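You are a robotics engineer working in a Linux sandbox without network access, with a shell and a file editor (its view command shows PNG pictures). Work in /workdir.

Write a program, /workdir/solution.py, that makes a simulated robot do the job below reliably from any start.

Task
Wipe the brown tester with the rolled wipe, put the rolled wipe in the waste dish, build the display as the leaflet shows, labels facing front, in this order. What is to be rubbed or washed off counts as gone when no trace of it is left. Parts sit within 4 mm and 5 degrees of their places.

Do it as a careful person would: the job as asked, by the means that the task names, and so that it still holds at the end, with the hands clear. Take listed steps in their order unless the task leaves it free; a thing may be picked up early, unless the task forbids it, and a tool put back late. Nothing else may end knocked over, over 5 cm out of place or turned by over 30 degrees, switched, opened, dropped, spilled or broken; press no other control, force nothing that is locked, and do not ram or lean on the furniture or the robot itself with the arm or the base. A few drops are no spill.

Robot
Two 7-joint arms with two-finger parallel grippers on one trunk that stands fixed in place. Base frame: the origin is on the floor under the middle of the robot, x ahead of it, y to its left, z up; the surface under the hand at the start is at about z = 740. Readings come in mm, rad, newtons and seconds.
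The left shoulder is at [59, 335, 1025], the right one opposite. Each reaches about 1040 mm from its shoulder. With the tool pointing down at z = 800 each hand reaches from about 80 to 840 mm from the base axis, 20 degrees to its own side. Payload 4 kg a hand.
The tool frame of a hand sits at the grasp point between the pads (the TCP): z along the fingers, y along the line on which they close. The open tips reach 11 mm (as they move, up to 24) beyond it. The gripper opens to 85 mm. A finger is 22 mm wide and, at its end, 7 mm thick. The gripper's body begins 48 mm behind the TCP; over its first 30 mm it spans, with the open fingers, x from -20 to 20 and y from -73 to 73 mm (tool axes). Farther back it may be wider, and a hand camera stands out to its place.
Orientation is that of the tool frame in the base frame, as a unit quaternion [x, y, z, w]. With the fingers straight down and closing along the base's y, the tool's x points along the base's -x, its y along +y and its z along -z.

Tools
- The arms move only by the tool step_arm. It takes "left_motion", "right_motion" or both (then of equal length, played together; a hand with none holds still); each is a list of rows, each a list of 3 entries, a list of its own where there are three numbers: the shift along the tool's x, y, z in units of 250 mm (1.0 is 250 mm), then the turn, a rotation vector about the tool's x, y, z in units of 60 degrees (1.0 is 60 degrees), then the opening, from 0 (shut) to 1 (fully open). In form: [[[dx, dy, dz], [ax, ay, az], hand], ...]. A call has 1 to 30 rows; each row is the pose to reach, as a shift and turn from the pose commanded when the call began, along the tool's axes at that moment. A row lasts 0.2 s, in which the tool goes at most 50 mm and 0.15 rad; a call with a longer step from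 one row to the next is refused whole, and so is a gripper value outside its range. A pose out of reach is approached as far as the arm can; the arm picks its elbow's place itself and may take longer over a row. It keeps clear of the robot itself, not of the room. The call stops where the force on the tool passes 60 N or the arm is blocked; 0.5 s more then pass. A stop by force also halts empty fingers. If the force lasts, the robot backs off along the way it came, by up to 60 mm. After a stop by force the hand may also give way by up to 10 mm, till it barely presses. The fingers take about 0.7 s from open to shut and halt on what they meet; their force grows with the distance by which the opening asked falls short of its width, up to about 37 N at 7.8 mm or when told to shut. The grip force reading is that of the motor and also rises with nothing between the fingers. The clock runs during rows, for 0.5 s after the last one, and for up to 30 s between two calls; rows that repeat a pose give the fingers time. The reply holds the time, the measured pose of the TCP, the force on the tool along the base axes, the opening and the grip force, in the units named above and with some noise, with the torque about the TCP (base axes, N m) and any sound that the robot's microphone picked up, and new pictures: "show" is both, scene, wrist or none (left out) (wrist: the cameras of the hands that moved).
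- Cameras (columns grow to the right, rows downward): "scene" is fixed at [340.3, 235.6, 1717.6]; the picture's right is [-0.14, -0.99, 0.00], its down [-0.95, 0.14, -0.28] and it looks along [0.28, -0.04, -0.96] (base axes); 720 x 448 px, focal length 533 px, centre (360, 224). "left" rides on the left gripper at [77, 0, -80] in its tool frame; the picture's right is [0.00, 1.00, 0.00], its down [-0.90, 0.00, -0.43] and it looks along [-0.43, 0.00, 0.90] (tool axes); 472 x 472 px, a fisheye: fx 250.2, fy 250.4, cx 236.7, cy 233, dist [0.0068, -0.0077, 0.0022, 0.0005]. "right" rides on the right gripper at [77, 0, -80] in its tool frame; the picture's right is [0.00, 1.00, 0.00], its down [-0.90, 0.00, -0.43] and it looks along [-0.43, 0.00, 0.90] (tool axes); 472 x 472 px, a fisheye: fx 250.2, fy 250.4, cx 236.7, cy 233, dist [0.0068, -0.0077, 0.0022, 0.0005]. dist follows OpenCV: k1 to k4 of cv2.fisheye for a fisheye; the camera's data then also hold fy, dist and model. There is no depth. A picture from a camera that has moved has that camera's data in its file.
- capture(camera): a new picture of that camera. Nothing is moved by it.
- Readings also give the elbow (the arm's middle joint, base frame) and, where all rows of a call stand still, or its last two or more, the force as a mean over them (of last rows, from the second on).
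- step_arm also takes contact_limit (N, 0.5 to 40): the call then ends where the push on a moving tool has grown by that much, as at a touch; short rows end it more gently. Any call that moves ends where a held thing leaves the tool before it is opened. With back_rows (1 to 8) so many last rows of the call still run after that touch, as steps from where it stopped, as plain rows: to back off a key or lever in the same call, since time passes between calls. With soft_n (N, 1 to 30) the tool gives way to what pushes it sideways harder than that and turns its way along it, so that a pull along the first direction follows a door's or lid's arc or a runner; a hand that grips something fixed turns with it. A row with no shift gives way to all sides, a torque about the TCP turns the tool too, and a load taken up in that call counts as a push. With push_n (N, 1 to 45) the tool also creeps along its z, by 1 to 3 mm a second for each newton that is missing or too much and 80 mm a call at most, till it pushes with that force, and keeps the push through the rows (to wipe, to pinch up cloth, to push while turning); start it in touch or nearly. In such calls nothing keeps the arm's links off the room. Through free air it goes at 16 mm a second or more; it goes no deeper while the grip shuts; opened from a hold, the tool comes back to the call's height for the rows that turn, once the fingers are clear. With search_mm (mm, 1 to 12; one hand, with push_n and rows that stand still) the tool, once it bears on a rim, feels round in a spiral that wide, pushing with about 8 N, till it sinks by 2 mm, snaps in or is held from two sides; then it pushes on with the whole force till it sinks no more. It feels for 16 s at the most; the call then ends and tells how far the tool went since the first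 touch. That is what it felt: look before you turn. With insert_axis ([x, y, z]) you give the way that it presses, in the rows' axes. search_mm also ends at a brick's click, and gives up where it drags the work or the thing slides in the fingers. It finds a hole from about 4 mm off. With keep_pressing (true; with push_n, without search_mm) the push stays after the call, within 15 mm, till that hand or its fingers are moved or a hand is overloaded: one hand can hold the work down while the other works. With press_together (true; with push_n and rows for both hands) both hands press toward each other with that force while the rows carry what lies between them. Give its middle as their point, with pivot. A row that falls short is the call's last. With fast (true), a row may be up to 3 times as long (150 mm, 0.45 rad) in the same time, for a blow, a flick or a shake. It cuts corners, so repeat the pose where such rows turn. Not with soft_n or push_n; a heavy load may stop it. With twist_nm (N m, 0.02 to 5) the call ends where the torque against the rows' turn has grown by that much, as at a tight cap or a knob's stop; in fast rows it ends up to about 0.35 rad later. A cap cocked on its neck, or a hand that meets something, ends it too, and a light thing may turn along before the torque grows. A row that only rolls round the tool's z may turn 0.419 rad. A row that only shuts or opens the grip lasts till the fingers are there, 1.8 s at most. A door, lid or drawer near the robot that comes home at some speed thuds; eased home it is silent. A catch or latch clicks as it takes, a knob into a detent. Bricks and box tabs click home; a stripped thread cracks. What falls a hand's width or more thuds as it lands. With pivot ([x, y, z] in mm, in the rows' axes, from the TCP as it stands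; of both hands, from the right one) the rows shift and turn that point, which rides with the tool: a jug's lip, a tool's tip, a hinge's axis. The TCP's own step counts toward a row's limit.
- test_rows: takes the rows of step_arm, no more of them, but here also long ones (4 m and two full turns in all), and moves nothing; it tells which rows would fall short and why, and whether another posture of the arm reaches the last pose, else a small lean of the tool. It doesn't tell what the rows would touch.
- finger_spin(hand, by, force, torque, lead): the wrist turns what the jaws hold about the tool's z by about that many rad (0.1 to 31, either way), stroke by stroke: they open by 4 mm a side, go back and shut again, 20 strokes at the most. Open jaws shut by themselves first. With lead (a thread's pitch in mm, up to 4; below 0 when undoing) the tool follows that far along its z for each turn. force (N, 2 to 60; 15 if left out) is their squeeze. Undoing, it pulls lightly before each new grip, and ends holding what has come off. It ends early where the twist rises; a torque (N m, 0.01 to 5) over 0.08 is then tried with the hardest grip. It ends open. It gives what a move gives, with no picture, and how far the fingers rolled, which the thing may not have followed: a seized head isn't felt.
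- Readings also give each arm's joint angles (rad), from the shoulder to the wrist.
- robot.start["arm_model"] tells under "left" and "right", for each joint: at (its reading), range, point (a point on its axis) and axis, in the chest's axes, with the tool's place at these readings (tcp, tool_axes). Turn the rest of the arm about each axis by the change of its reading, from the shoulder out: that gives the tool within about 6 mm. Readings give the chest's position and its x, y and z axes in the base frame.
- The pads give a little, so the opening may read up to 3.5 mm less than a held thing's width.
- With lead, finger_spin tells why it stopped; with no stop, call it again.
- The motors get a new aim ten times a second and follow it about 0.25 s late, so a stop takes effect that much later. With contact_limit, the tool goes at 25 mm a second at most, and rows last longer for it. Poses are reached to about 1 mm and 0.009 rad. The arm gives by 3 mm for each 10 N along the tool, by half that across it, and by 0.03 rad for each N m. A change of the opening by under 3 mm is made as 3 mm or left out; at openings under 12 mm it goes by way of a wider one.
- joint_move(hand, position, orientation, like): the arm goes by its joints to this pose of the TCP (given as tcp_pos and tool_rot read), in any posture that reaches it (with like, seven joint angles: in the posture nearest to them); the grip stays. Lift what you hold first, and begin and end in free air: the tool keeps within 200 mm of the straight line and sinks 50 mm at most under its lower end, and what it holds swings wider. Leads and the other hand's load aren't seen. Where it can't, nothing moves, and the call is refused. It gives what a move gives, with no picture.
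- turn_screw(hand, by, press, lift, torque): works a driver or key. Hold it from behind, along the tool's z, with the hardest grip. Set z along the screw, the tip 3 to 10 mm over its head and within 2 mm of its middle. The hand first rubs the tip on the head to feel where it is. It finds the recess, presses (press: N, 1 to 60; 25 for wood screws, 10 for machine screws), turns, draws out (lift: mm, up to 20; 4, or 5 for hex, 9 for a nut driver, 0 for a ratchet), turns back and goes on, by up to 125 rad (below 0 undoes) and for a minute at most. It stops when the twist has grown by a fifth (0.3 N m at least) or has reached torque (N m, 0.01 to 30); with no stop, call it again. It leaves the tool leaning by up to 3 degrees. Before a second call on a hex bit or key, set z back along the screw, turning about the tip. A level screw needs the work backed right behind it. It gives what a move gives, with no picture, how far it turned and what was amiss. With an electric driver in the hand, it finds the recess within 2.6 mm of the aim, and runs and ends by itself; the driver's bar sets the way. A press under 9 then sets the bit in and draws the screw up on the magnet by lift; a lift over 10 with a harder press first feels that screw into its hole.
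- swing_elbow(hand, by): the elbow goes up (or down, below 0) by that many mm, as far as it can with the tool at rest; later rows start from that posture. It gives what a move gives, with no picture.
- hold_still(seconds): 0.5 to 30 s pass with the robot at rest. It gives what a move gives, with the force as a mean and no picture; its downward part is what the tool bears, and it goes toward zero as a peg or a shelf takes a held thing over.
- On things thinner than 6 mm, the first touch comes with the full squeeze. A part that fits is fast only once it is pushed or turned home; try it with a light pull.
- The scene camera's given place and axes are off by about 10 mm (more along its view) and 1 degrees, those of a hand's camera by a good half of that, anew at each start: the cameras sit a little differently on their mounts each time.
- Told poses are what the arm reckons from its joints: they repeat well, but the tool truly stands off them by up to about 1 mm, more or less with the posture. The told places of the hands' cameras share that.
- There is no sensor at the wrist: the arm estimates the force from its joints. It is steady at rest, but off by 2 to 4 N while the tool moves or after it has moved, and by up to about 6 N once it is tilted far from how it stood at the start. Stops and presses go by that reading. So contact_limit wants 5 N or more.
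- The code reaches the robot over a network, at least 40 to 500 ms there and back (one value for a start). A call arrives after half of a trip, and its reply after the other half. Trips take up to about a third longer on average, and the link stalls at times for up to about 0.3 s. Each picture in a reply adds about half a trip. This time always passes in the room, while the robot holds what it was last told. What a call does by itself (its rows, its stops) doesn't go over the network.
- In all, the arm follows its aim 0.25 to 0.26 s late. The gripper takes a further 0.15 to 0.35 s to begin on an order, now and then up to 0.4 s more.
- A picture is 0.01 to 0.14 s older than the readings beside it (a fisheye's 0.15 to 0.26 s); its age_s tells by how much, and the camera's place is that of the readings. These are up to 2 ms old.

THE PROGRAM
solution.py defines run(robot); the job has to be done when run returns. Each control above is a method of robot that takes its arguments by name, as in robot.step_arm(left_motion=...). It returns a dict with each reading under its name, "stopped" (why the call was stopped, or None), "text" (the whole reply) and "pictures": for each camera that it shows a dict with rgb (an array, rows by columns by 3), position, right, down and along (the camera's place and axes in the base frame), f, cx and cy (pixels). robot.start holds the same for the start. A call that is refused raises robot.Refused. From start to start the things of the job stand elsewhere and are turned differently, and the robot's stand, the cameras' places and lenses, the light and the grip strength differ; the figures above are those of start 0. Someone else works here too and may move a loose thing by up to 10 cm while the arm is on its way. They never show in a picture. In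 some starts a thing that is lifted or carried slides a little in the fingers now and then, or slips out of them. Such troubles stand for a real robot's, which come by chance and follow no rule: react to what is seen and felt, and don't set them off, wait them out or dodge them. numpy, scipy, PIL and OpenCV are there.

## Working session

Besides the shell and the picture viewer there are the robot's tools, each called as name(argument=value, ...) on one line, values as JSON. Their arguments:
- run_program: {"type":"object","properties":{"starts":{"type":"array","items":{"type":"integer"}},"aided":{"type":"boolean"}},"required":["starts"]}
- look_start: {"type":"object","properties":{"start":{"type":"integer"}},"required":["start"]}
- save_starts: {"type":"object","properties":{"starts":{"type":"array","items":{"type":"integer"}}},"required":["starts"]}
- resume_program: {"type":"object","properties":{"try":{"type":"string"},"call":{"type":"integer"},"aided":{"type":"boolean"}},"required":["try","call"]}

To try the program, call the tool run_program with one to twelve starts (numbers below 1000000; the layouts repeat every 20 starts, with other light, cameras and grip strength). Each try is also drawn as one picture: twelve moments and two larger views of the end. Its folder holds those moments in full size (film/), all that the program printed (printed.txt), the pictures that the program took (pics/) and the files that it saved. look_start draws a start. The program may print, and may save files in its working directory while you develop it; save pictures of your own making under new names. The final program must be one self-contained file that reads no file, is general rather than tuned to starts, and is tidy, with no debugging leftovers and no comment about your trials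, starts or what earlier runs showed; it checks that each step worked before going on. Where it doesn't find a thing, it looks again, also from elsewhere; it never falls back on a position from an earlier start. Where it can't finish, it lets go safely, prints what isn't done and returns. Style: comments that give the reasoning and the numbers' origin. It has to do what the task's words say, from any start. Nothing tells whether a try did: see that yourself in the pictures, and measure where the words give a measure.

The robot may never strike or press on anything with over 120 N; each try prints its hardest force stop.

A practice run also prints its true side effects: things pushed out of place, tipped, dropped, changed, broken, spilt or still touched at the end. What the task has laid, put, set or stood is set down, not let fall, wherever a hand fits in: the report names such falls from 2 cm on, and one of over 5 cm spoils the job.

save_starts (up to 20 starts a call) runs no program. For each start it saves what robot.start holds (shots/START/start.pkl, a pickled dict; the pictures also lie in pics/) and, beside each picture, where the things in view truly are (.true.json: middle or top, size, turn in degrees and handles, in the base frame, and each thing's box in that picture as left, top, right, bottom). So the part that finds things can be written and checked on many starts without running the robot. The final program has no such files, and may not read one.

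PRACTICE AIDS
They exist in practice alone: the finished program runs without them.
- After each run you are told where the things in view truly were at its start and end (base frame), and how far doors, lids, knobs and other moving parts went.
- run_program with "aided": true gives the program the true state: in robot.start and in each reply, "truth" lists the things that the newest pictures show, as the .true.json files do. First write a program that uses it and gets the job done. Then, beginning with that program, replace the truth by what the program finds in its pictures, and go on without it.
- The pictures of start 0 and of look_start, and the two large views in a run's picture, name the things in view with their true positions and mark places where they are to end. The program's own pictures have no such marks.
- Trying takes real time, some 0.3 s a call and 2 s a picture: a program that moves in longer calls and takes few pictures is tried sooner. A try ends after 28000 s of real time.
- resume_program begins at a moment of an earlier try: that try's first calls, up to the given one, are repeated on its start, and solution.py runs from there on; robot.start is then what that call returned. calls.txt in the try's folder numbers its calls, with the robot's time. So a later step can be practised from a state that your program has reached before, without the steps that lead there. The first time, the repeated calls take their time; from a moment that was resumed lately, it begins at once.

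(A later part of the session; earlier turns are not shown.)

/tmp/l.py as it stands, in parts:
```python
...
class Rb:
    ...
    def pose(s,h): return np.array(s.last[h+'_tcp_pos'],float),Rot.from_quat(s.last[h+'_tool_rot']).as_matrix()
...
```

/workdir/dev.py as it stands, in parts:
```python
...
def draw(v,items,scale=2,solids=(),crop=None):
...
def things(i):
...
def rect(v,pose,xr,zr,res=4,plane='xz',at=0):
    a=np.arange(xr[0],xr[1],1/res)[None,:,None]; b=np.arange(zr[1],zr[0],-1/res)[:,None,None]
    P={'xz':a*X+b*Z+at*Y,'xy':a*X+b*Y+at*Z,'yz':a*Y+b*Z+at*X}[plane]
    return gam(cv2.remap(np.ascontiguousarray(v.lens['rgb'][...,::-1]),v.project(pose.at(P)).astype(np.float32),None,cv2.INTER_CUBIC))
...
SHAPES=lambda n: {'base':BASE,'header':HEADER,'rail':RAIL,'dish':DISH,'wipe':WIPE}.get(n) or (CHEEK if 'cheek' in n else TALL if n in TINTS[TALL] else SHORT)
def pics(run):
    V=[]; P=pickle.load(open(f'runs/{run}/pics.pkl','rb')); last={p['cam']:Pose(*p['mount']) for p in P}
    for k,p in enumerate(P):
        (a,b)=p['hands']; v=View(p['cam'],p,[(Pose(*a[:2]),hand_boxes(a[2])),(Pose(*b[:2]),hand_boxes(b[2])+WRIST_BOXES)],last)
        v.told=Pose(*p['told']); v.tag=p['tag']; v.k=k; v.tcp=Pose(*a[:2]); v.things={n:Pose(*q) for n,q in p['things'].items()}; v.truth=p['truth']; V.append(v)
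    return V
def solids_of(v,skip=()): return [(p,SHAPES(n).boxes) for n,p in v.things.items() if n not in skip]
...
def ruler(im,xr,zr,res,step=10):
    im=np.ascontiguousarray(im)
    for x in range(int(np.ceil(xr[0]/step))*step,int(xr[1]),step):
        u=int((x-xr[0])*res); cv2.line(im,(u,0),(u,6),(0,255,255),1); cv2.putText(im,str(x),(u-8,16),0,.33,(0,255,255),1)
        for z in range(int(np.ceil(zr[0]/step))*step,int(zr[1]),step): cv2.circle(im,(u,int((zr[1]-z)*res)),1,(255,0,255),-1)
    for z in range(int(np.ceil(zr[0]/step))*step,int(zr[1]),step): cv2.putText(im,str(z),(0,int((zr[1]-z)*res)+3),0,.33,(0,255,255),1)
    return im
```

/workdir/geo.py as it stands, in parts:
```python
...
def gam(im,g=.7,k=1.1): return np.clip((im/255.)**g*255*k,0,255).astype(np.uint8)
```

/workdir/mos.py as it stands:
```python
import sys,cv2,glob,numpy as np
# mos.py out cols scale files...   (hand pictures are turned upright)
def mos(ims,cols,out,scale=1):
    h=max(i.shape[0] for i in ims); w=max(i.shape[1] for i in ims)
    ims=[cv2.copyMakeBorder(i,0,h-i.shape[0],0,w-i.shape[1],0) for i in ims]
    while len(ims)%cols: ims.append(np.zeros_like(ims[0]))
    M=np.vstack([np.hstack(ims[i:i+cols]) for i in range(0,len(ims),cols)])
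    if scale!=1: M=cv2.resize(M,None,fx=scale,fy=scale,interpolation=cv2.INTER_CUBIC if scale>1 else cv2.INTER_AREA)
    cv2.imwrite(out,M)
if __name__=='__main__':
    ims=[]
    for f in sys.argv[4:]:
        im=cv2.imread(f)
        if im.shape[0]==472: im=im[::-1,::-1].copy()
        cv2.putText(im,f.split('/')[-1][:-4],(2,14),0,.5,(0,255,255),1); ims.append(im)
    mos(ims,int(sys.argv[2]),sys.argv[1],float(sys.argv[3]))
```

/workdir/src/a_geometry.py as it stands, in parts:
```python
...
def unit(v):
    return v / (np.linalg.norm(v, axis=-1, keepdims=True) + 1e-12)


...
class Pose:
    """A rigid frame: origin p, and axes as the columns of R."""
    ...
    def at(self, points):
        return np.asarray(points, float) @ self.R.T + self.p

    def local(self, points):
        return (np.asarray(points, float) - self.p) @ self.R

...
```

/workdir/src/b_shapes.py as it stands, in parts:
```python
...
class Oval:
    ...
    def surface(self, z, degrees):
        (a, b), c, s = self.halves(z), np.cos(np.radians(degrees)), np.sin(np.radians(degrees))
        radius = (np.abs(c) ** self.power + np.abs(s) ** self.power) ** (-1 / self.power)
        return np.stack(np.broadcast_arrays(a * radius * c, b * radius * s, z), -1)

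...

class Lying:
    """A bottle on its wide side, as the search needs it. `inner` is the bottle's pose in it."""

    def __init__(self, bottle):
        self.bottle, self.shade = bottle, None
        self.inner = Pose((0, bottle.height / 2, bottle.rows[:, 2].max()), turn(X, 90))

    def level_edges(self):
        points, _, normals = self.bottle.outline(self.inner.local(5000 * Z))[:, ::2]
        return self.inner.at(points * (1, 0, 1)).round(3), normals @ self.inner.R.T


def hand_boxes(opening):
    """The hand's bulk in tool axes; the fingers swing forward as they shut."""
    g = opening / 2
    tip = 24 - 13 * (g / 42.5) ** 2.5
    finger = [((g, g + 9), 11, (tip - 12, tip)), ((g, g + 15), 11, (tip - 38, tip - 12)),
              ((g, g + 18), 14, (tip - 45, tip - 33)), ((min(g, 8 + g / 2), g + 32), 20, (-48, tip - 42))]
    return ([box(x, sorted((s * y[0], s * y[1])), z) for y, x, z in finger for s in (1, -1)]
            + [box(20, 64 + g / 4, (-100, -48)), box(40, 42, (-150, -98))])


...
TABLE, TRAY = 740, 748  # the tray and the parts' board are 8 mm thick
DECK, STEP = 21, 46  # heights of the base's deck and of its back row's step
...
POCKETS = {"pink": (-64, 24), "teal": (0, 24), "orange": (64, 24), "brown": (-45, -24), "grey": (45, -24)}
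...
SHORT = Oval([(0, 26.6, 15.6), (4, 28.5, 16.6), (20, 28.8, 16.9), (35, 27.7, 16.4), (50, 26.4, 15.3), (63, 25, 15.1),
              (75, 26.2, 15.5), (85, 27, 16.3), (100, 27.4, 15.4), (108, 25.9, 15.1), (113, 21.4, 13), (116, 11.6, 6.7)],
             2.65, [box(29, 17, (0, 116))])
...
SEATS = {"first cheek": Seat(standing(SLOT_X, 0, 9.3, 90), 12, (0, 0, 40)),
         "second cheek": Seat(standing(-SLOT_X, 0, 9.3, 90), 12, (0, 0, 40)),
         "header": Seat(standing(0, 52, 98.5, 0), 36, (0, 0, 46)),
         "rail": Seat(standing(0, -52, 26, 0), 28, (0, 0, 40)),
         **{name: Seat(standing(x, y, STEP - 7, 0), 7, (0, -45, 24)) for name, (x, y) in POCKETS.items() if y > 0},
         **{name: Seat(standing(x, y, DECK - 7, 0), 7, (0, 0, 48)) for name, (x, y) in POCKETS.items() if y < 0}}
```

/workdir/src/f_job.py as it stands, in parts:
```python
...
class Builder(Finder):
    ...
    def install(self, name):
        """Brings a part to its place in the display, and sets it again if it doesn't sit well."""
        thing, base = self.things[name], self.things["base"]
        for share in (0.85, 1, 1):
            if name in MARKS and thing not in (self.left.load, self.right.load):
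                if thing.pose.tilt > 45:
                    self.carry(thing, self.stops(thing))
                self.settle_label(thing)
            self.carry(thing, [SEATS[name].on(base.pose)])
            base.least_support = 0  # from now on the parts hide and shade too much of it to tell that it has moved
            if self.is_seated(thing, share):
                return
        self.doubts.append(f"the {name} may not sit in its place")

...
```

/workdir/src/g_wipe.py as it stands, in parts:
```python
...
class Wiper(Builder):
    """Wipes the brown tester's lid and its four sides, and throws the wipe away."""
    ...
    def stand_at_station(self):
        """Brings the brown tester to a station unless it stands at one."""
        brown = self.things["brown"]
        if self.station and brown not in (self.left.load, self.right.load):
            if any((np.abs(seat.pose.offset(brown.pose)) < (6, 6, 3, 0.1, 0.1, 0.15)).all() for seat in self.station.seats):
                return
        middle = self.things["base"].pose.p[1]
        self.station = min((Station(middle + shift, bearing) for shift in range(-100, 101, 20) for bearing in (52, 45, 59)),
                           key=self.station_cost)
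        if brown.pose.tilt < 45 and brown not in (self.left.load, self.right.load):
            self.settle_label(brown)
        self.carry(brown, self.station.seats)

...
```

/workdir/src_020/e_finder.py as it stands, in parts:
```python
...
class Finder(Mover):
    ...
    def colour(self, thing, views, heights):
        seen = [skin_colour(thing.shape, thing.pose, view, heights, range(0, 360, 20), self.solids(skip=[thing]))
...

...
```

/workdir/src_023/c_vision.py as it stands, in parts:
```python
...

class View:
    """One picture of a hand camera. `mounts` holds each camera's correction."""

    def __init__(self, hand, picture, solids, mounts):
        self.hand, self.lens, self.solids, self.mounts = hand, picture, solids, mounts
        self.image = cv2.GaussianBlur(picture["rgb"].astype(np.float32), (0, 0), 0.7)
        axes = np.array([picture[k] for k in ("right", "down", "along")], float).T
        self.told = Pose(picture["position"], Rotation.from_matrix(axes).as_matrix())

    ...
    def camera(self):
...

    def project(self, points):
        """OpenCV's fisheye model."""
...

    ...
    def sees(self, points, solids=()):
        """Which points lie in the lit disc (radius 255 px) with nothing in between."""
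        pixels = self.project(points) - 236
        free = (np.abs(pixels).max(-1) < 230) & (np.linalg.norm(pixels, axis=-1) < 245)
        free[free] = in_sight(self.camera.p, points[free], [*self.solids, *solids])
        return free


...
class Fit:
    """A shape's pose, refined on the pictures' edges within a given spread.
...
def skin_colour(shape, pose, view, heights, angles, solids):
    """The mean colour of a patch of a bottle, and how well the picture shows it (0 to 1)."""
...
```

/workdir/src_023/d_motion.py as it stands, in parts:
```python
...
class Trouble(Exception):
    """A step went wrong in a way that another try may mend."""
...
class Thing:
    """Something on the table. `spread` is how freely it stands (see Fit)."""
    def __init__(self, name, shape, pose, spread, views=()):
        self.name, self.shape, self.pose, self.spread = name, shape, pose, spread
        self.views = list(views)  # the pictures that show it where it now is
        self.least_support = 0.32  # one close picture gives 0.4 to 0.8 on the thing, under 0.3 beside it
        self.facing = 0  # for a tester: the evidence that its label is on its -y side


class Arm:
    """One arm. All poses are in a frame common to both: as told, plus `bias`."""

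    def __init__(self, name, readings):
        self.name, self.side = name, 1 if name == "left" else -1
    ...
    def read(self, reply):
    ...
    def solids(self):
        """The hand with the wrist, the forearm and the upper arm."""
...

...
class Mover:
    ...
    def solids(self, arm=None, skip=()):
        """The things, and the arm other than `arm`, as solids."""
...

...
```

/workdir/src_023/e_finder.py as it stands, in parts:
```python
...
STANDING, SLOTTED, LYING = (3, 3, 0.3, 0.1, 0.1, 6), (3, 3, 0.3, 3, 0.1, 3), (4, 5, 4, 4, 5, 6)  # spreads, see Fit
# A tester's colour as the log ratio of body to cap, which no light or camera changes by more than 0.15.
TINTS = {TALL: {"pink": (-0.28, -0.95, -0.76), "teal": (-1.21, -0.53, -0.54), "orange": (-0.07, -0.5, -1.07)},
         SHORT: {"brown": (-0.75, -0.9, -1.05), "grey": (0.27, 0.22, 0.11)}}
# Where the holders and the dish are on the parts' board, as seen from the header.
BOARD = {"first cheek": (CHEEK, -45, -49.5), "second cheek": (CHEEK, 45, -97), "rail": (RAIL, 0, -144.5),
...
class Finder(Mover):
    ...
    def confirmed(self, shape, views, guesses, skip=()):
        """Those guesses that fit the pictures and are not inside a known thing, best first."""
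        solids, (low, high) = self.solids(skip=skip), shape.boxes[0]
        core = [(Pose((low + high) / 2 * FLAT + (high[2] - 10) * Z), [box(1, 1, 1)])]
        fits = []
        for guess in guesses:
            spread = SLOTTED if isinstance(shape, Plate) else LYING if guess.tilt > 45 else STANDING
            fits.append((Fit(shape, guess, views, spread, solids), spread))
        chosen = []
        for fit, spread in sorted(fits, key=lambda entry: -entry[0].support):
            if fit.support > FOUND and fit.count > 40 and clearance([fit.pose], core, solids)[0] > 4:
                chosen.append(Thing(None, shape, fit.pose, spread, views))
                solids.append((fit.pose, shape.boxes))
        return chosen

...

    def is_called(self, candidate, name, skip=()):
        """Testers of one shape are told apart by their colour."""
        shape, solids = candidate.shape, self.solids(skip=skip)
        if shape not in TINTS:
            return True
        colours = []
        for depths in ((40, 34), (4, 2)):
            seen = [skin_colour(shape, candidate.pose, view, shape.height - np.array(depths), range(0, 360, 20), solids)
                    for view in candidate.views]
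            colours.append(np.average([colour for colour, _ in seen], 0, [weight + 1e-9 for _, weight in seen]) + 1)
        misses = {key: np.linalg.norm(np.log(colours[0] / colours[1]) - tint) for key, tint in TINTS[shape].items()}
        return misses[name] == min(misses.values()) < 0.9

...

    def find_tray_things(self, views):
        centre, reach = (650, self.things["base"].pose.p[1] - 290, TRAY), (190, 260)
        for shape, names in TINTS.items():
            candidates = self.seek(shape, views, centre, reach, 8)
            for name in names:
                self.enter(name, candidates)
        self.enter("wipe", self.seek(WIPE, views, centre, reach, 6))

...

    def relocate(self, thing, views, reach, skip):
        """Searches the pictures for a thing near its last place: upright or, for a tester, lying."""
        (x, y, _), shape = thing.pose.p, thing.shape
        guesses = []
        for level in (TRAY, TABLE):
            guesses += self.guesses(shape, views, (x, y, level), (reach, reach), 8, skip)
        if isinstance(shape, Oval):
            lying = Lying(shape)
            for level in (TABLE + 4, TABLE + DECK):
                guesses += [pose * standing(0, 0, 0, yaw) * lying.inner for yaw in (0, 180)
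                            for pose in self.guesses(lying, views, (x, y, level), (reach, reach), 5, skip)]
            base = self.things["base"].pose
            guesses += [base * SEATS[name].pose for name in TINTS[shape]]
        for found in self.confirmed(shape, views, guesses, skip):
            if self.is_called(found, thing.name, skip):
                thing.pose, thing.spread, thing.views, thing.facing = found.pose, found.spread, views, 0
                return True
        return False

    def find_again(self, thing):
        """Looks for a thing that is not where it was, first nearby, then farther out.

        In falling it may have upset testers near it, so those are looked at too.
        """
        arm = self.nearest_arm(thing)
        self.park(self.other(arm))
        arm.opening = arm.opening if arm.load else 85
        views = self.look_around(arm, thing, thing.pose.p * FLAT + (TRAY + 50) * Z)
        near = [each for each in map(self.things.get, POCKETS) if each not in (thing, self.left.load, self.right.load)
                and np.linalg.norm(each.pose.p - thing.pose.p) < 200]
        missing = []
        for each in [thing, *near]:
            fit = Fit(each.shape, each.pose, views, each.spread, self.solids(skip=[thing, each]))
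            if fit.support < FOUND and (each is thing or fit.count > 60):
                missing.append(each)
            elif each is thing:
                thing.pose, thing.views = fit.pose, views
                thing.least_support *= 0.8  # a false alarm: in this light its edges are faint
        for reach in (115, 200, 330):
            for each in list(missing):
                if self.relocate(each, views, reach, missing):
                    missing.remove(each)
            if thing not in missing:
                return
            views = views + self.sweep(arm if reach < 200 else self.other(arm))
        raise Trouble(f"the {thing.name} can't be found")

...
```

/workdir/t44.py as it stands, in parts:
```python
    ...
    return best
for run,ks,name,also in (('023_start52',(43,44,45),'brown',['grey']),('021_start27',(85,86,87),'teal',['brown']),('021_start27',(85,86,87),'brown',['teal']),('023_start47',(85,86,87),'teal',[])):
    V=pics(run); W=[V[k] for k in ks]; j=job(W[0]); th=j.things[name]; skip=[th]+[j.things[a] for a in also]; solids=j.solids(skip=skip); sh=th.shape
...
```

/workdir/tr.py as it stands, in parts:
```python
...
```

View /workdir/v/a.png

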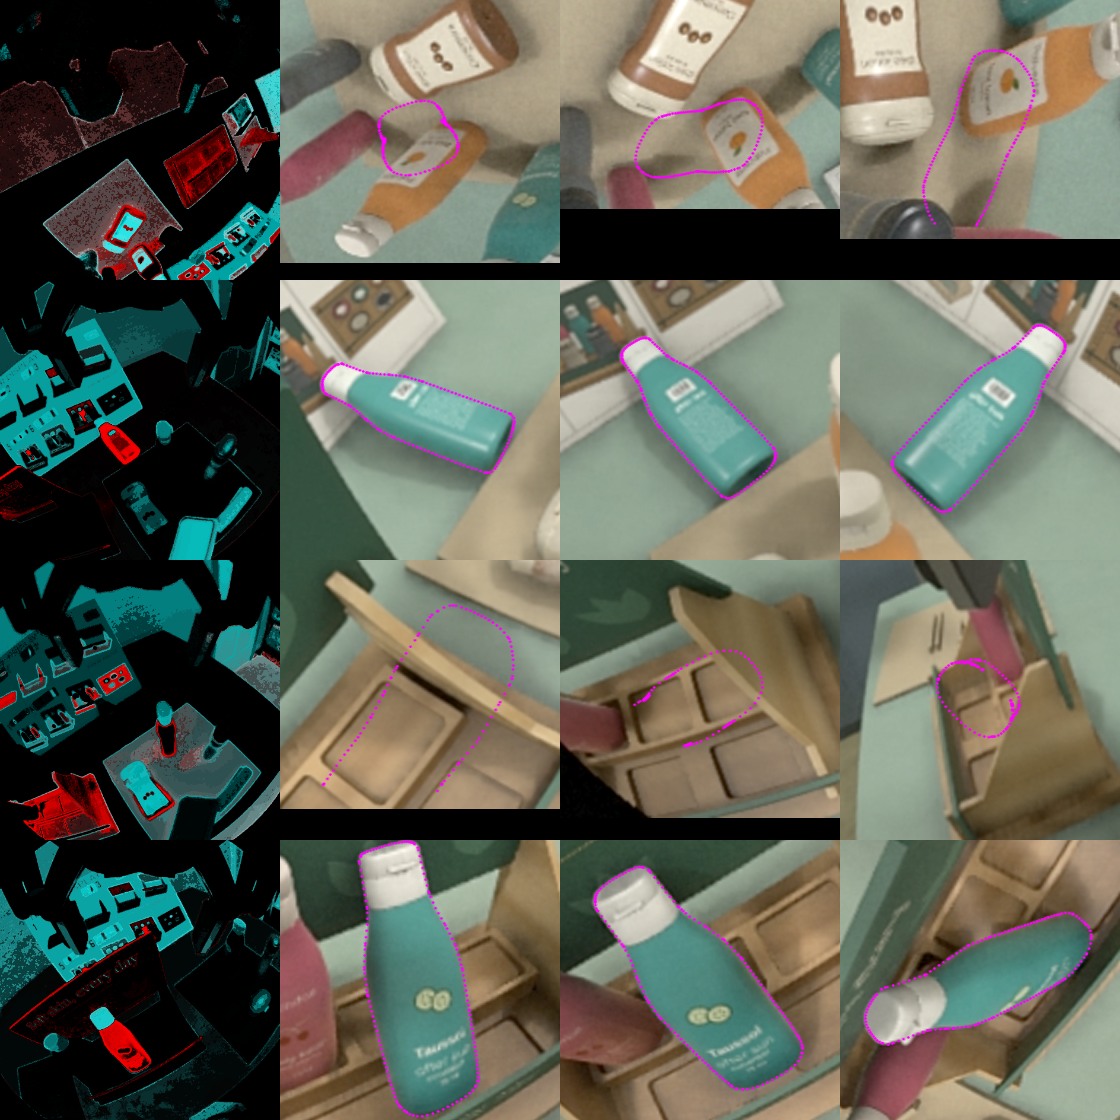

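```bash
cd /workdir && cat > t46.py <<'E'
from dev import *
ims=[]
for s in (160,42,48,55,59):
    V=pics(f'023_start{s}'); R=[v for v in V if 'review' in v.tag]; last=R[-1].things
    for name,zs in (('brown',(30,50,70)),):
        for h in ('left','right'):
            o=[]
            for hs,an in ((zs,(-10,0,10,170,180,190)),((86,90),range(0,360,20)),((20,26,32),(-100,-90,-80)),((100,104,108),range(0,360,20)),((112,114),range(0,360,20))):
                seen=[skin_colour(SHORT,last[name],v,hs,an,solids_of(v,[name])) for v in R if v.hand==h]; o.append(np.average([c for c,_ in seen],0,[w+1e-9 for _,w in seen]))
            print(s,h,*[np.log(c/o[-1]) for c in o[:-1]],o[-1].round())
V=pics('023_start55')
for name in POCKETS:
    sh=SHAPES(name); last=V[-1].things; R=[v for v in V if 'review' in v.tag]; v=R[2] if name!='pink' else R[1]; v=R[3]
    P=last[name].at(sh.surface(np.arange(144,0,-.5)[:,None],np.arange(-180,0,1.)))
    ims.append(ruler(gam(cv2.remap(np.ascontiguousarray(v.lens['rgb'][...,::-1]),v.project(P).astype(np.float32),None,cv2.INTER_CUBIC)),(-45,45),(0,144),2,20))
cv2.imwrite('v/a.png',np.hstack(ims))
E
python3 t46.py
```

```text
160 left [-1.47 -1.94 -2.61] [-1.02 -1.28 -1.57] [-1.3  -1.19 -1.22] [-0.35 -0.36 -0.41] [184. 177. 154.]
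160 right [-1.36 -1.75 -2.25] [-0.95 -1.16 -1.35] [-1.28 -1.09 -1.14] [-0.36 -0.36 -0.4 ] [178. 170. 143.]
42 left [-1.59 -2.08 -2.88] [-1.07 -1.34 -1.66] [-1.2  -1.09 -1.13] [-0.42 -0.43 -0.5 ] [198. 184. 153.]
42 right [-1.41 -1.8  -2.42] [-0.98 -1.26 -1.6 ] [-1.27 -1.11 -1.15] [-0.3  -0.31 -0.35] [177. 158. 127.]
48 left [-1.61 -2.06 -2.81] [-1.09 -1.38 -1.72] [-1.21 -0.99 -1.02] [-0.44 -0.45 -0.52] [203. 191. 159.]
48 right [-1.36 -1.8  -2.4 ] [-1.05 -1.34 -1.66] [-1.26 -1.09 -1.12] [-0.38 -0.39 -0.43] [187. 171. 140.]
55 left [-1.52 -2.02 -2.82] [-1.03 -1.31 -1.63] [-1.28 -1.28 -1.36] [-0.32 -0.32 -0.38] [174. 164. 137.]
55 right [-1.4  -1.8  -2.32] [-0.99 -1.28 -1.6 ] [-1.33 -1.34 -1.4 ] [-0.31 -0.31 -0.35] [183. 170. 142.]
59 left [-1.6  -2.13 -3.03] [-1.12 -1.43 -1.79] [-1.22 -1.02 -1.04] [-0.39 -0.4  -0.46] [193. 180. 152.]
59 right [-1.35 -1.77 -2.41] [-1.01 -1.27 -1.58] [-1.25 -1.08 -1.12] [-0.39 -0.39 -0.44] [158. 149. 126.]
```

View /workdir/v/a.png

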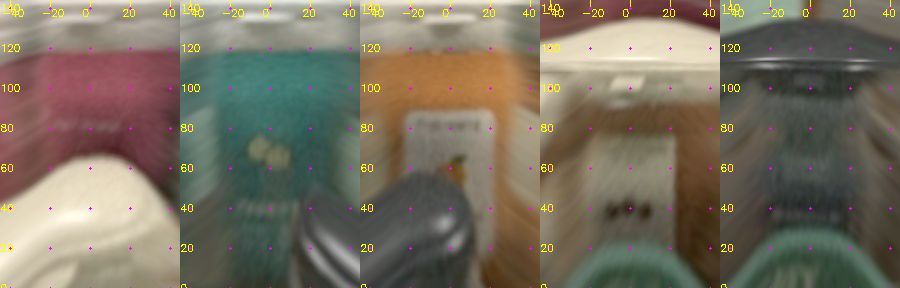

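```bash
cd /workdir && cat > t45.py <<'E'
from dev import *
def job(v):
    j=Wiper.__new__(Wiper); j.things={n:Thing(n,SHAPES(n),p,STANDING) for n,p in v.things.items()}; return j
LOOKS={"pink":((-0.28,-0.95,-0.76),0),"teal":((-1.21,-0.53,-0.54),0),"orange":((-0.07,-0.5,-1.07),89),"brown":((-0.65,-0.93,-1.25),78),"grey":((0.27,0.22,0.11),0)}
def cap_colour(shape,pose,views,solids):
    seen=[skin_colour(shape,pose,v,shape.height-np.array((4,2)),range(0,360,20),solids) for v in views]
    return np.average([c for c,_ in seen],0,[w+1e-9 for _,w in seen])
SG=float(sys.argv[1]); K=float(sys.argv[2])
def likeness(view, colour):
    def bins(colours):
        r, g, b = np.moveaxis(np.log(colours + 4), -1, 0)
        return tuple(np.clip(v, 0, 63).astype(int) for v in (32 + (r - g) / 0.03, 32 + (b - g) / 0.03, g / 0.15))
    def density(colours, blur):
        counts = np.zeros((64, 64, 40)); np.add.at(counts, bins(colours), 1)
        return ndimage.gaussian_filter(counts / counts.sum(), blur)
    spread=SG+np.ptp(np.log(colour))*3
    own = density(colour, (spread,spread,3))
    return (own / (own + K*density(view.image,1) + 1e-4))[bins(view.image)]
def tumble(shape, cap, tint, label, views, centre, reach):
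    rng = np.random.default_rng(0)
    z, a = np.linspace(5, shape.height - 5, 9)[:, None], np.arange(0, 360, 45)
    pale = ((z > shape.height - 23) | (z > 10) & (z < label) & (a % 180 == 90)).ravel() * 1
    points = (shape.surface(z, a) * (0.9, 0.9, 1)).reshape(-1, 3) - shape.height / 2 * Z
    normals = unit(points * (1, 2.5, 0))
    maps = [np.stack([likeness(view, colour) for colour in (cap * np.exp(tint), cap)]) for view in views]
    middles = rng.uniform((centre[0] - reach, centre[1] - reach, TABLE + 15), (centre[0] + reach, centre[1] + reach, TABLE + 110), (20000, 3))
    turns = Rotation.random(20000, random_state=0)
    for size in 0.8 ** np.arange(14):
        axes = turns.as_matrix().transpose(0, 2, 1)
        scores = 0
        for view, like in zip(views, maps):
            u, v = np.clip(view.project(middles[:, None] + points @ axes).round().astype(int), 0, 471).transpose(2, 0, 1)
            facing = np.clip(np.einsum("nki,ni->nk", normals @ axes, unit(view.camera.p - middles)), 0, 0.5) + 1e-6
            scores = scores + np.average(like[pale, v, u], 1, facing) / len(views)
        best = np.argsort(-scores)[:200].repeat(10)
        found = Pose(middles[best[0]], turns[best[0]].as_matrix()) * Pose(-shape.height / 2 * Z), scores.max()
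        middles = middles[best] + rng.normal(0, 12 * size, (2000, 3))
        turns = turns[best] * Rotation.from_rotvec(rng.normal(0, size, (2000, 3)) * (0.5, 0.5, 1))
    return *found, maps
ims=[]
for run,ks,also in (('023_start52',(43,44,45),['brown','grey']),('021_start27',(85,86,87),['teal','brown']),('023_start47',(85,86,87),['teal']),('023_start55',(-4,-3,-2,-1),[])):
  V=pics(run); W=[V[k] for k in ks]; j=job(W[0])
  for name in POCKETS:
    th=j.things[name]; skip=[th]+[j.things[a] for a in also]; solids=j.solids(skip=skip); sh=th.shape
    first=next(v for v in V if name in v.things and 'survey' not in v.tag); S=[v for v in V[:first.k] if v.hand=='right']
    cap=cap_colour(sh,first.things[name],S,solids_of(first,[name]))
    t=[t for t in W[-1].truth if t['name']==name+' tester'][0]
    t0=time.time(); g,sc,maps=tumble(sh,cap,*LOOKS[name],W,th.pose.p,200); f=Fit(sh,g,W,LYING,solids)
    e=lambda g:'%3.0f t%3.0f'%(np.linalg.norm(g.at((0,0,sh.height*.465))-t['centre']),g.tilt-t['tilt'])
    print(run[-2:],'%-6s %.2f'%(name,sc),e(g),'| sup %.2f'%f.support,e(f.pose),j.is_called(Thing(None,sh,f.pose,LYING,W),name,skip),'%.1fs'%(time.time()-t0))
    if name=='brown':
      m=maps[1]; ims.append(np.hstack([cv2.resize((np.stack([m[1],m[1],m[0]],-1)*255).astype(np.uint8)[::-1,::-1],(240,240))]+[draw(w,[(sh,f.pose)],2,crop=120) for w in W[:3]]))
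cv2.imwrite('v/a.png',np.vstack(ims))
E
python3 t45.py 0.7 2
```

```text
52 pink   0.70  33 t131 | sup 0.24  32 t135 True 1.1s
52 teal   0.70  21 t 18 | sup 0.35  20 t 17 True 1.0s
52 orange 0.63   6 t  4 | sup 0.54   4 t  1 True 1.0s
52 brown  0.65  35 t-72 | sup 0.41  39 t-66 False 1.1s
52 grey   0.74  37 t 26 | sup 0.38  38 t 25 True 1.0s
27 pink   0.40  29 t126 | sup 0.34  31 t130 False 1.0s
27 teal   0.75   2 t -2 | sup 0.65   2 t -0 True 1.1s
27 orange 0.55   4 t  2 | sup 0.60   1 t  0 True 1.1s
27 brown  0.48 137 t 75 | sup 0.27 139 t 78 False 1.0s
27 grey   0.68  13 t  0 | sup 0.64   2 t  1 True 1.0s
47 pink   0.52  38 t146 | sup 0.24  39 t145 False 1.0s
47 teal   0.69   5 t  1 | sup 0.80   1 t -0 True 1.1s
47 orange 0.50  48 t 51 | sup 0.31  44 t 55 True 1.0s
47 brown  0.52 169 t169 | sup 0.39 164 t171 False 1.0s
47 grey   0.68  62 t 40 | sup 0.60  61 t 37 True 1.0s
55 pink   0.61  31 t 30 | sup 0.24  28 t 27 True 1.4s
55 teal   0.53  30 t 24 | sup 0.30  30 t 25 False 1.4s
55 orange 0.46  41 t 40 | sup 0.28  39 t 38 True 1.4s
55 brown  0.56  38 t 46 | sup 0.54  33 t 42 True 1.4s
55 grey   0.54  34 t 43 | sup 0.36  34 t 45 True 1.3s
```

View /workdir/v/a.png

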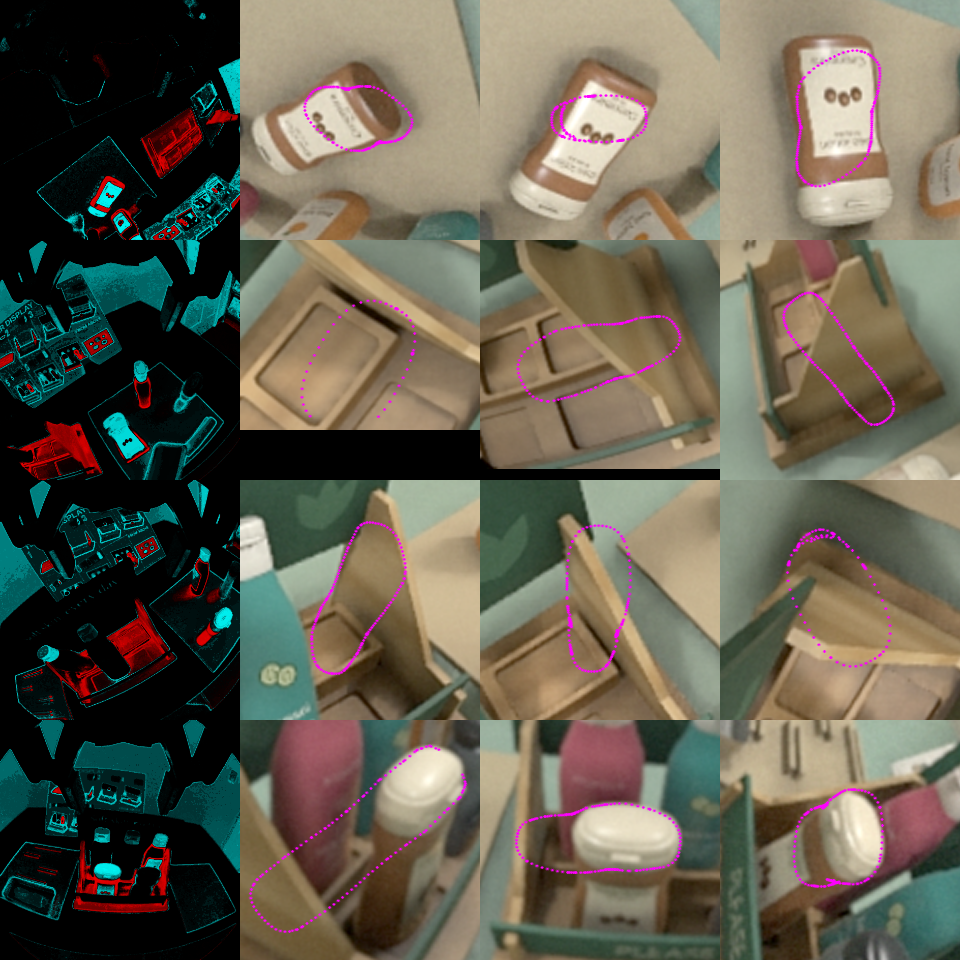

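```bash
cd /workdir && python3 - <<'E'
s=open('t45.py').read()
i=s.index('def tumble'); j=s.index('ims=[]')
s=s[:i]+'''B=float(sys.argv[3])
def tumble(shape, cap, tint, label, views, centre, reach):
    rng = np.random.default_rng(0)
    z, a = np.linspace(4, shape.height - 4, 10)[:, None], np.arange(0, 360, 30)
    pale = ((z > shape.height - 23) | (z > 10) & (z < label) & (np.abs(a % 180 - 90) < 44)).ravel() * 1
    points = shape.surface(z, a).reshape(-1, 3) - shape.height / 2 * Z
    normals = unit(points * (1, 2.5, 0))
    maps = [np.stack([likeness(view, colour) for colour in (cap * np.exp(tint), cap)]) for view in views]
    places = rng.uniform((centre[0] - reach, centre[1] - reach, 0), (centre[0] + reach, centre[1] + reach, DECK), (12000, 3))
    turns = Rotation.random(12000, random_state=0)
    for size in 0.8 ** np.arange(14):
        axes = turns.as_matrix().transpose(0, 2, 1)
        cloud = points @ axes
        middles = places + (TABLE - cloud[..., 2].min(1, keepdims=True)) * Z
        shares = 0
        for view, like in zip(views, maps):
            u, v = np.clip(view.project(middles[:, None] + cloud).round().astype(int), 0, 471).transpose(2, 0, 1)
            facing = np.maximum(np.einsum("nki,ni->nk", normals @ axes, unit(view.camera.p - middles)), 0)
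            shares = shares + (facing * (like[pale, v, u]-B)) @ np.eye(2)[pale]
        scores=np.sqrt(np.maximum(shares,0)).sum(1)+.01*shares.sum(1)
        best = np.argsort(-scores)[:150].repeat(10)
        found = Pose(middles[best[0]], axes[best[0]].T) * Pose(-shape.height / 2 * Z), scores.max()
        places = np.clip(places[best] + rng.normal(0, 12 * size, (1500, 3)), (0, -1000, 0), (1000, 1000, DECK))
        turns = turns[best] * Rotation.from_rotvec(rng.normal(0, size, (1500, 3)) * (0.5, 0.5, 1))
    return *found, maps
'''+s[j:]
s=s.replace(",('023_start55',(-4,-3,-2,-1),[])","").replace("    print(run[-2:],'%-6s %.2f'%(name,sc),e(g),'| sup %.2f'%f.support,e(f.pose),j.is_called(Thing(None,sh,f.pose,LYING,W),name,skip),'%.1fs'%(time.time()-t0))","    print(run[-2:],'%-2s %.1f'%(name[:2],sc),e(g),'/ %.2f'%f.support,e(f.pose),int(j.is_called(Thing(None,sh,f.pose,LYING,W),name,skip)),end=' | ' if name!='grey' else '\\n')")
open('t45.py','w').write(s)
E
for a in "0.7 2 0" "0.7 2 0.2" "0.7 1 0.3" "1.2 1 0.2"; do echo $a; python3 t45.py $a; done
```

```text
0.7 2 0
52 pi 10.9  60 t 59 / 0.51  56 t 57 1 | 52 te 11.3  19 t 44 / 0.22  21 t 40 1 | 52 or 11.5   3 t  1 / 0.71   2 t  0 1 | 52 br 14.6   3 t -4 / 0.67   2 t -1 0 | 52 gr 10.2  24 t 56 / 0.23  23 t 55 1
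27 pi 6.1 248 t 58 / 0.25 248 t 57 0 | 27 te 12.9   5 t  1 / 0.64   2 t -0 1 | 27 or 9.1  36 t107 / 0.15  33 t105 0 | 27 br 12.7   1 t  2 / 0.52   3 t -0 0 | 27 gr 9.5  10 t 53 / 0.28   8 t 44 1
47 pi 8.0  67 t 76 / 0.12  66 t 76 1 | 47 te 10.9   5 t  2 / 0.80   1 t -0 1 | 47 or 9.8  20 t  5 / 0.77   3 t  0 1 | 47 br 9.1   8 t 20 / 0.45   8 t 11 1 | 47 gr 10.5 211 t143 / 0.39 209 t143 0
0.7 2 0.2
52 pi 8.4  59 t 57 / 0.45  52 t 53 1 | 52 te 8.6  18 t 46 / 0.21  20 t 43 1 | 52 or 9.7   3 t  3 / 0.71   2 t  0 1 | 52 br 12.6   3 t -3 / 0.67   2 t -1 0 | 52 gr 8.1   8 t 10 / 0.73   3 t  3 1
27 pi 3.5 229 t 38 / 0.34 231 t 40 0 | 27 te 10.8   3 t  3 / 0.64   2 t -0 1 | 27 or 5.7 123 t101 / 0.29 123 t 99 0 | 27 br 10.0   5 t  1 / 0.52   3 t -0 0 | 27 gr 7.5  12 t 16 / 0.57   6 t  4 1
47 pi 4.8  47 t 52 / 0.24  41 t 49 1 | 47 te 9.0   4 t  1 / 0.80   1 t -0 1 | 47 or 7.3  19 t  2 / 0.77   3 t  0 1 | 47 br 5.1 184 t 95 / 0.33 182 t 94 0 | 47 gr 8.2  18 t 10 / 0.79  12 t  6 1
0.7 1 0.3
52 pi 7.1  48 t 45 / 0.59  48 t 43 1 | 52 te 7.7   4 t  1 / 0.79   2 t  0 1 | 52 or 9.1   3 t  2 / 0.71   2 t  0 1 | 52 br 11.9   4 t -2 / 0.67   2 t -1 0 | 52 gr 7.7  14 t 11 / 0.71   4 t  4 1
27 pi 3.4 222 t 42 / 0.35 227 t 46 0 | 27 te 10.4   4 t  1 / 0.65   2 t -0 1 | 27 or 5.6 124 t 95 / 0.28 123 t 95 0 | 27 br 9.4   2 t  1 / 0.52   3 t -0 0 | 27 gr 7.0  13 t 15 / 0.57   6 t  4 1
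47 pi 3.4 281 t 30 / 0.36 277 t 26 1 | 47 te 8.3   4 t -0 / 0.80   1 t -0 1 | 47 or 6.6  17 t  1 / 0.77   2 t  0 1 | 47 br 5.0 186 t 84 / 0.30 182 t 82 0 | 47 gr 7.6  30 t  4 / 0.78  23 t  0 1
1.2 1 0.2
52 pi 8.7  66 t 62 / 0.46  68 t 62 1 | 52 te 9.0  12 t 30 / 0.34   9 t 18 1 | 52 or 10.2   4 t  2 / 0.71   2 t  0 1 | 52 br 12.8   3 t -1 / 0.68   2 t -1 0 | 52 gr 9.6  10 t 17 / 0.68   8 t  9 1
27 pi 3.7 221 t 46 / 0.29 214 t 48 0 | 27 te 11.3   4 t  1 / 0.64   2 t -0 1 | 27 or 6.1 124 t 91 / 0.30 125 t 86 0 | 27 br 10.6   4 t -0 / 0.52   3 t -0 0 | 27 gr 8.5   9 t 21 / 0.46   1 t 12 1
47 pi 5.2  23 t 20 / 0.28  28 t 21 1 | 47 te 9.5   3 t -2 / 0.80   1 t -0 1 | 47 or 7.8  17 t  3 / 0.78   2 t  0 1 | 47 br 7.4  10 t 19 / 0.65   1 t  1 1 | 47 gr 9.2 241 t151 / 0.00 241 t151 1
```

```bash
cd /workdir && python3 - <<'E'
def sub(f,a,b):
    s=open(f).read(); assert s.count(a)==1,(f,a,s.count(a)); open(f,'w').write(s.replace(a,b))
f='src/b_shapes.py'; s=open(f).read(); i=s.index('class Lying'); j=s.index('def hand_boxes'); open(f,'w').write(s[:i]+s[j:])
open('src/c_vision.py','a').write('''

def likeness(view, colour):
    """For each pixel, how much it speaks for a colour (0 to 1). Hues that the picture is full of say little."""
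    def bins(colours):
        red, green, blue = np.moveaxis(np.log(colours + 4), -1, 0)
        axes = (32 + (red - green) / 0.03, 32 + (blue - green) / 0.03, green / 0.15)
        return tuple(np.clip(axis, 0, 63).astype(int) for axis in axes)

    def density(colours, blur):
        counts = np.zeros((64, 64, 40))
        np.add.at(counts, bins(colours), 1)
        return ndimage.gaussian_filter(counts / counts.sum(), blur)

    hue_blur = 1 + 3 * np.ptp(np.log(colour))  # the stronger a hue, the more it changes with the light
    own = density(colour, (hue_blur, hue_blur, 3))
    return (own / (own + density(view.image, 1) + 1e-4))[bins(view.image)]


def tumbled(shape, colours, label_top, views, centre, reach):
    """The pose of a bottle that lies or leans within `reach` of centre, as a list of one or none.

    Random poses that rest on the table, or on something low, are rated by how much of the
    body's colour and of the cap's (which a paper label has too) they cover in the pictures.
    The best are varied, less and less.
    """
    z, angles = np.linspace(4, shape.height - 4, 10)[:, None], np.arange(0, 360, 30)
    on_label = (z > 10) & (z < label_top) & (np.abs(angles % 180 - 90) < 44)
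    parts = (on_label | (z > shape.height - 23)).ravel().astype(int)
    points = shape.surface(z, angles).reshape(-1, 3) - shape.height / 2 * Z
    normals = unit(points * (1, 2.5, 0))
    gains = [np.stack([likeness(view, colour) - 0.25 for colour in colours]) for view in views]
    chance = np.random.default_rng(0)
    low, high = (centre[0] - reach, centre[1] - reach, TABLE), (centre[0] + reach, centre[1] + reach, TABLE + DECK)
    places, turns = chance.uniform(low, high, (12000, 3)), Rotation.from_quat(chance.normal(size=(12000, 4)))
    for size in 0.8 ** np.arange(14):
        axes = turns.as_matrix().transpose(0, 2, 1)
        middles, covered = places - (points @ axes)[..., 2].min(1, keepdims=True) * Z, 0
        for view, gain in zip(views, gains):
            pixels = view.project(middles[:, None] + points @ axes)
            columns, rows = np.clip(pixels.round().astype(int), 0, 471).transpose(2, 0, 1)
            facing = np.einsum("nki,ni->nk", normals @ axes, unit(view.camera.p - middles))
            covered += (np.maximum(facing, 0) * in_disc(pixels) * gain[parts, rows, columns]) @ np.eye(2)[parts]
        scores = np.sqrt(np.maximum(covered, 0)).sum(1) + 0.01 * covered.sum(1)
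        best = np.argsort(-scores)[:150].repeat(10)
        places = np.clip(places[best] + chance.normal(0, 12 * size, (1500, 3)), low, high)
        turns = turns[best] * Rotation.from_rotvec(chance.normal(0, size, (1500, 3)) * (0.5, 0.5, 1))
    # In three pictures a fallen tester scores 9 or more, and the best of other places about 6.
    return [Pose(middles[best[0]], axes[best[0]].T) * Pose(-shape.height / 2 * Z)] if scores.max() > 7 else []
''')
f='src/c_vision.py'
sub(f,'''        """Which points lie in the lit disc (radius 255 px) with nothing in between."""
        pixels = self.project(points) - 236
        free = (np.abs(pixels).max(-1) < 230) & (np.linalg.norm(pixels, axis=-1) < 245)
''','''        """Which points lie in the picture with nothing in between."""
        free = in_disc(self.project(points))
''')
sub(f,'''class View:''','''def in_disc(pixels):
    """Which pixels lie in the picture and in the fisheye's lit disc, which has a radius of 255 px."""
    return (np.abs(pixels - 236).max(-1) < 230) & (np.linalg.norm(pixels - 236, axis=-1) < 245)


class View:''')
f='src/e_finder.py'
sub(f,'"brown": (-0.75, -0.9, -1.05)','"brown": (-0.72, -1, -1.32)')
sub(f,'''# A tester's colour as the log ratio of body to cap, which no light or camera changes by more than 0.15.''','''# A tester's colour as the log ratio of body to cap, which no light, camera or dust changes by more than 0.3.''')
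sub(f,'''# Where the holders and''','''PAPER_LABELS = {"orange": 89, "brown": 78}  # the heights of their upper edges; the other labels are printed on
# Where the holders and''')
sub(f,'LYING if guess.tilt > 45 else STANDING','LYING if guess.tilt > 1 else STANDING')
s=open(f).read(); i=s.index('    def is_called'); j=s.index('    def find_tray_things')
s=s[:i]+'''    def ring_colour(self, tester, depths, skip=()):
        """A tester's mean colour at some depths under its top."""
        heights, solids = tester.shape.height - np.array(depths), self.solids(skip=skip)
        colours, weights = zip(*(skin_colour(tester.shape, tester.pose, view, heights, range(0, 360, 20), solids)
                                 for view in tester.views))
        return np.average(colours, 0, np.add(weights, 1e-9)) + 1

    def is_called(self, candidate, name, skip=()):
        """Upright testers of one shape are told apart by their colour."""
        if candidate.shape not in TINTS:
            return True
        seen = np.log(self.ring_colour(candidate, (40, 34), skip) / self.ring_colour(candidate, (4, 2), skip))
        misses = {key: np.linalg.norm(seen - tint) for key, tint in TINTS[candidate.shape].items()}
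        return misses[name] == min(misses.values()) < 0.9

    def enter(self, name, candidates):
        thing = next((candidate for candidate in candidates if self.is_called(candidate, name)), None)
        if not thing:
            raise Trouble(f"the {name} was not found")
        if thing.shape in TINTS:
            cap = self.ring_colour(thing, (4, 2))
            thing.colours = cap * np.exp(TINTS[thing.shape][name]), cap
        thing.name, self.things[name] = name, thing

'''+s[j:]
i=s.index('    def relocate'); j=s.index('    def find_again')
s=s[:i]+'''    def relocate(self, thing, views, reach, skip):
        """Searches the pictures for a thing near its last place: upright or, for a tester, fallen over."""
        (x, y, _), shape = thing.pose.p, thing.shape
        guesses = []
        for level in (TRAY, TABLE):
            guesses += self.guesses(shape, views, (x, y, level), (reach, reach), 8, skip)
        if isinstance(shape, Oval):
            guesses += tumbled(shape, thing.colours, PAPER_LABELS.get(thing.name, 0), views, (x, y), reach)
            guesses += [self.things["base"].pose * SEATS[name].pose for name in TINTS[shape]]
        for found in self.confirmed(shape, views, guesses, skip):
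            if found.has_fallen or self.is_called(found, thing.name, skip):
                thing.pose, thing.spread, thing.views, thing.facing = found.pose, found.spread, views, 0
                return True
        return False

'''+s[j:]
open(f,'w').write(s)
sub('src/d_motion.py','''        self.facing = 0  # for a tester: the evidence that its label is on its -y side
''','''        self.facing = 0  # for a tester: the evidence that its label is on its -y side
        self.colours = None  # for a tester: those of its body and of its cap

    @property
    def has_fallen(self):
        return self.pose.tilt > 10
''')
sub('src/f_job.py','if thing.pose.tilt > 45:','if thing.has_fallen:')
sub('src/g_wipe.py','if brown.pose.tilt < 45 and brown','if not brown.has_fallen and brown')
E
cat > t47.py <<'E'
from dev import *
V=pics('023_start55'); ims=[]
for n in ('rail','header','first cheek'):
    first=next(v for v in V if 'rail' in v.things and 'survey' not in v.tag); pose=first.things[n]
    S=[v for v in V if v.hand=='left' and (v.k<first.k or 'discard' in v.tag)]
    v=max(S,key=lambda v: abs(unit(pose.local(v.camera.p))[1])/np.linalg.norm(pose.local(v.camera.p))*v.sees(pose.at(SHAPES(n).edges[0]),solids_of(first,[n])).mean()**2)
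    ims.append(ruler(rect(v,pose,(-135,135),(-20,50),3.5),(-135,135),(-20,50),3.5))
cv2.imwrite('v/a.png',np.vstack(ims))
E
python3 t47.py
```

```text
(no output)
```

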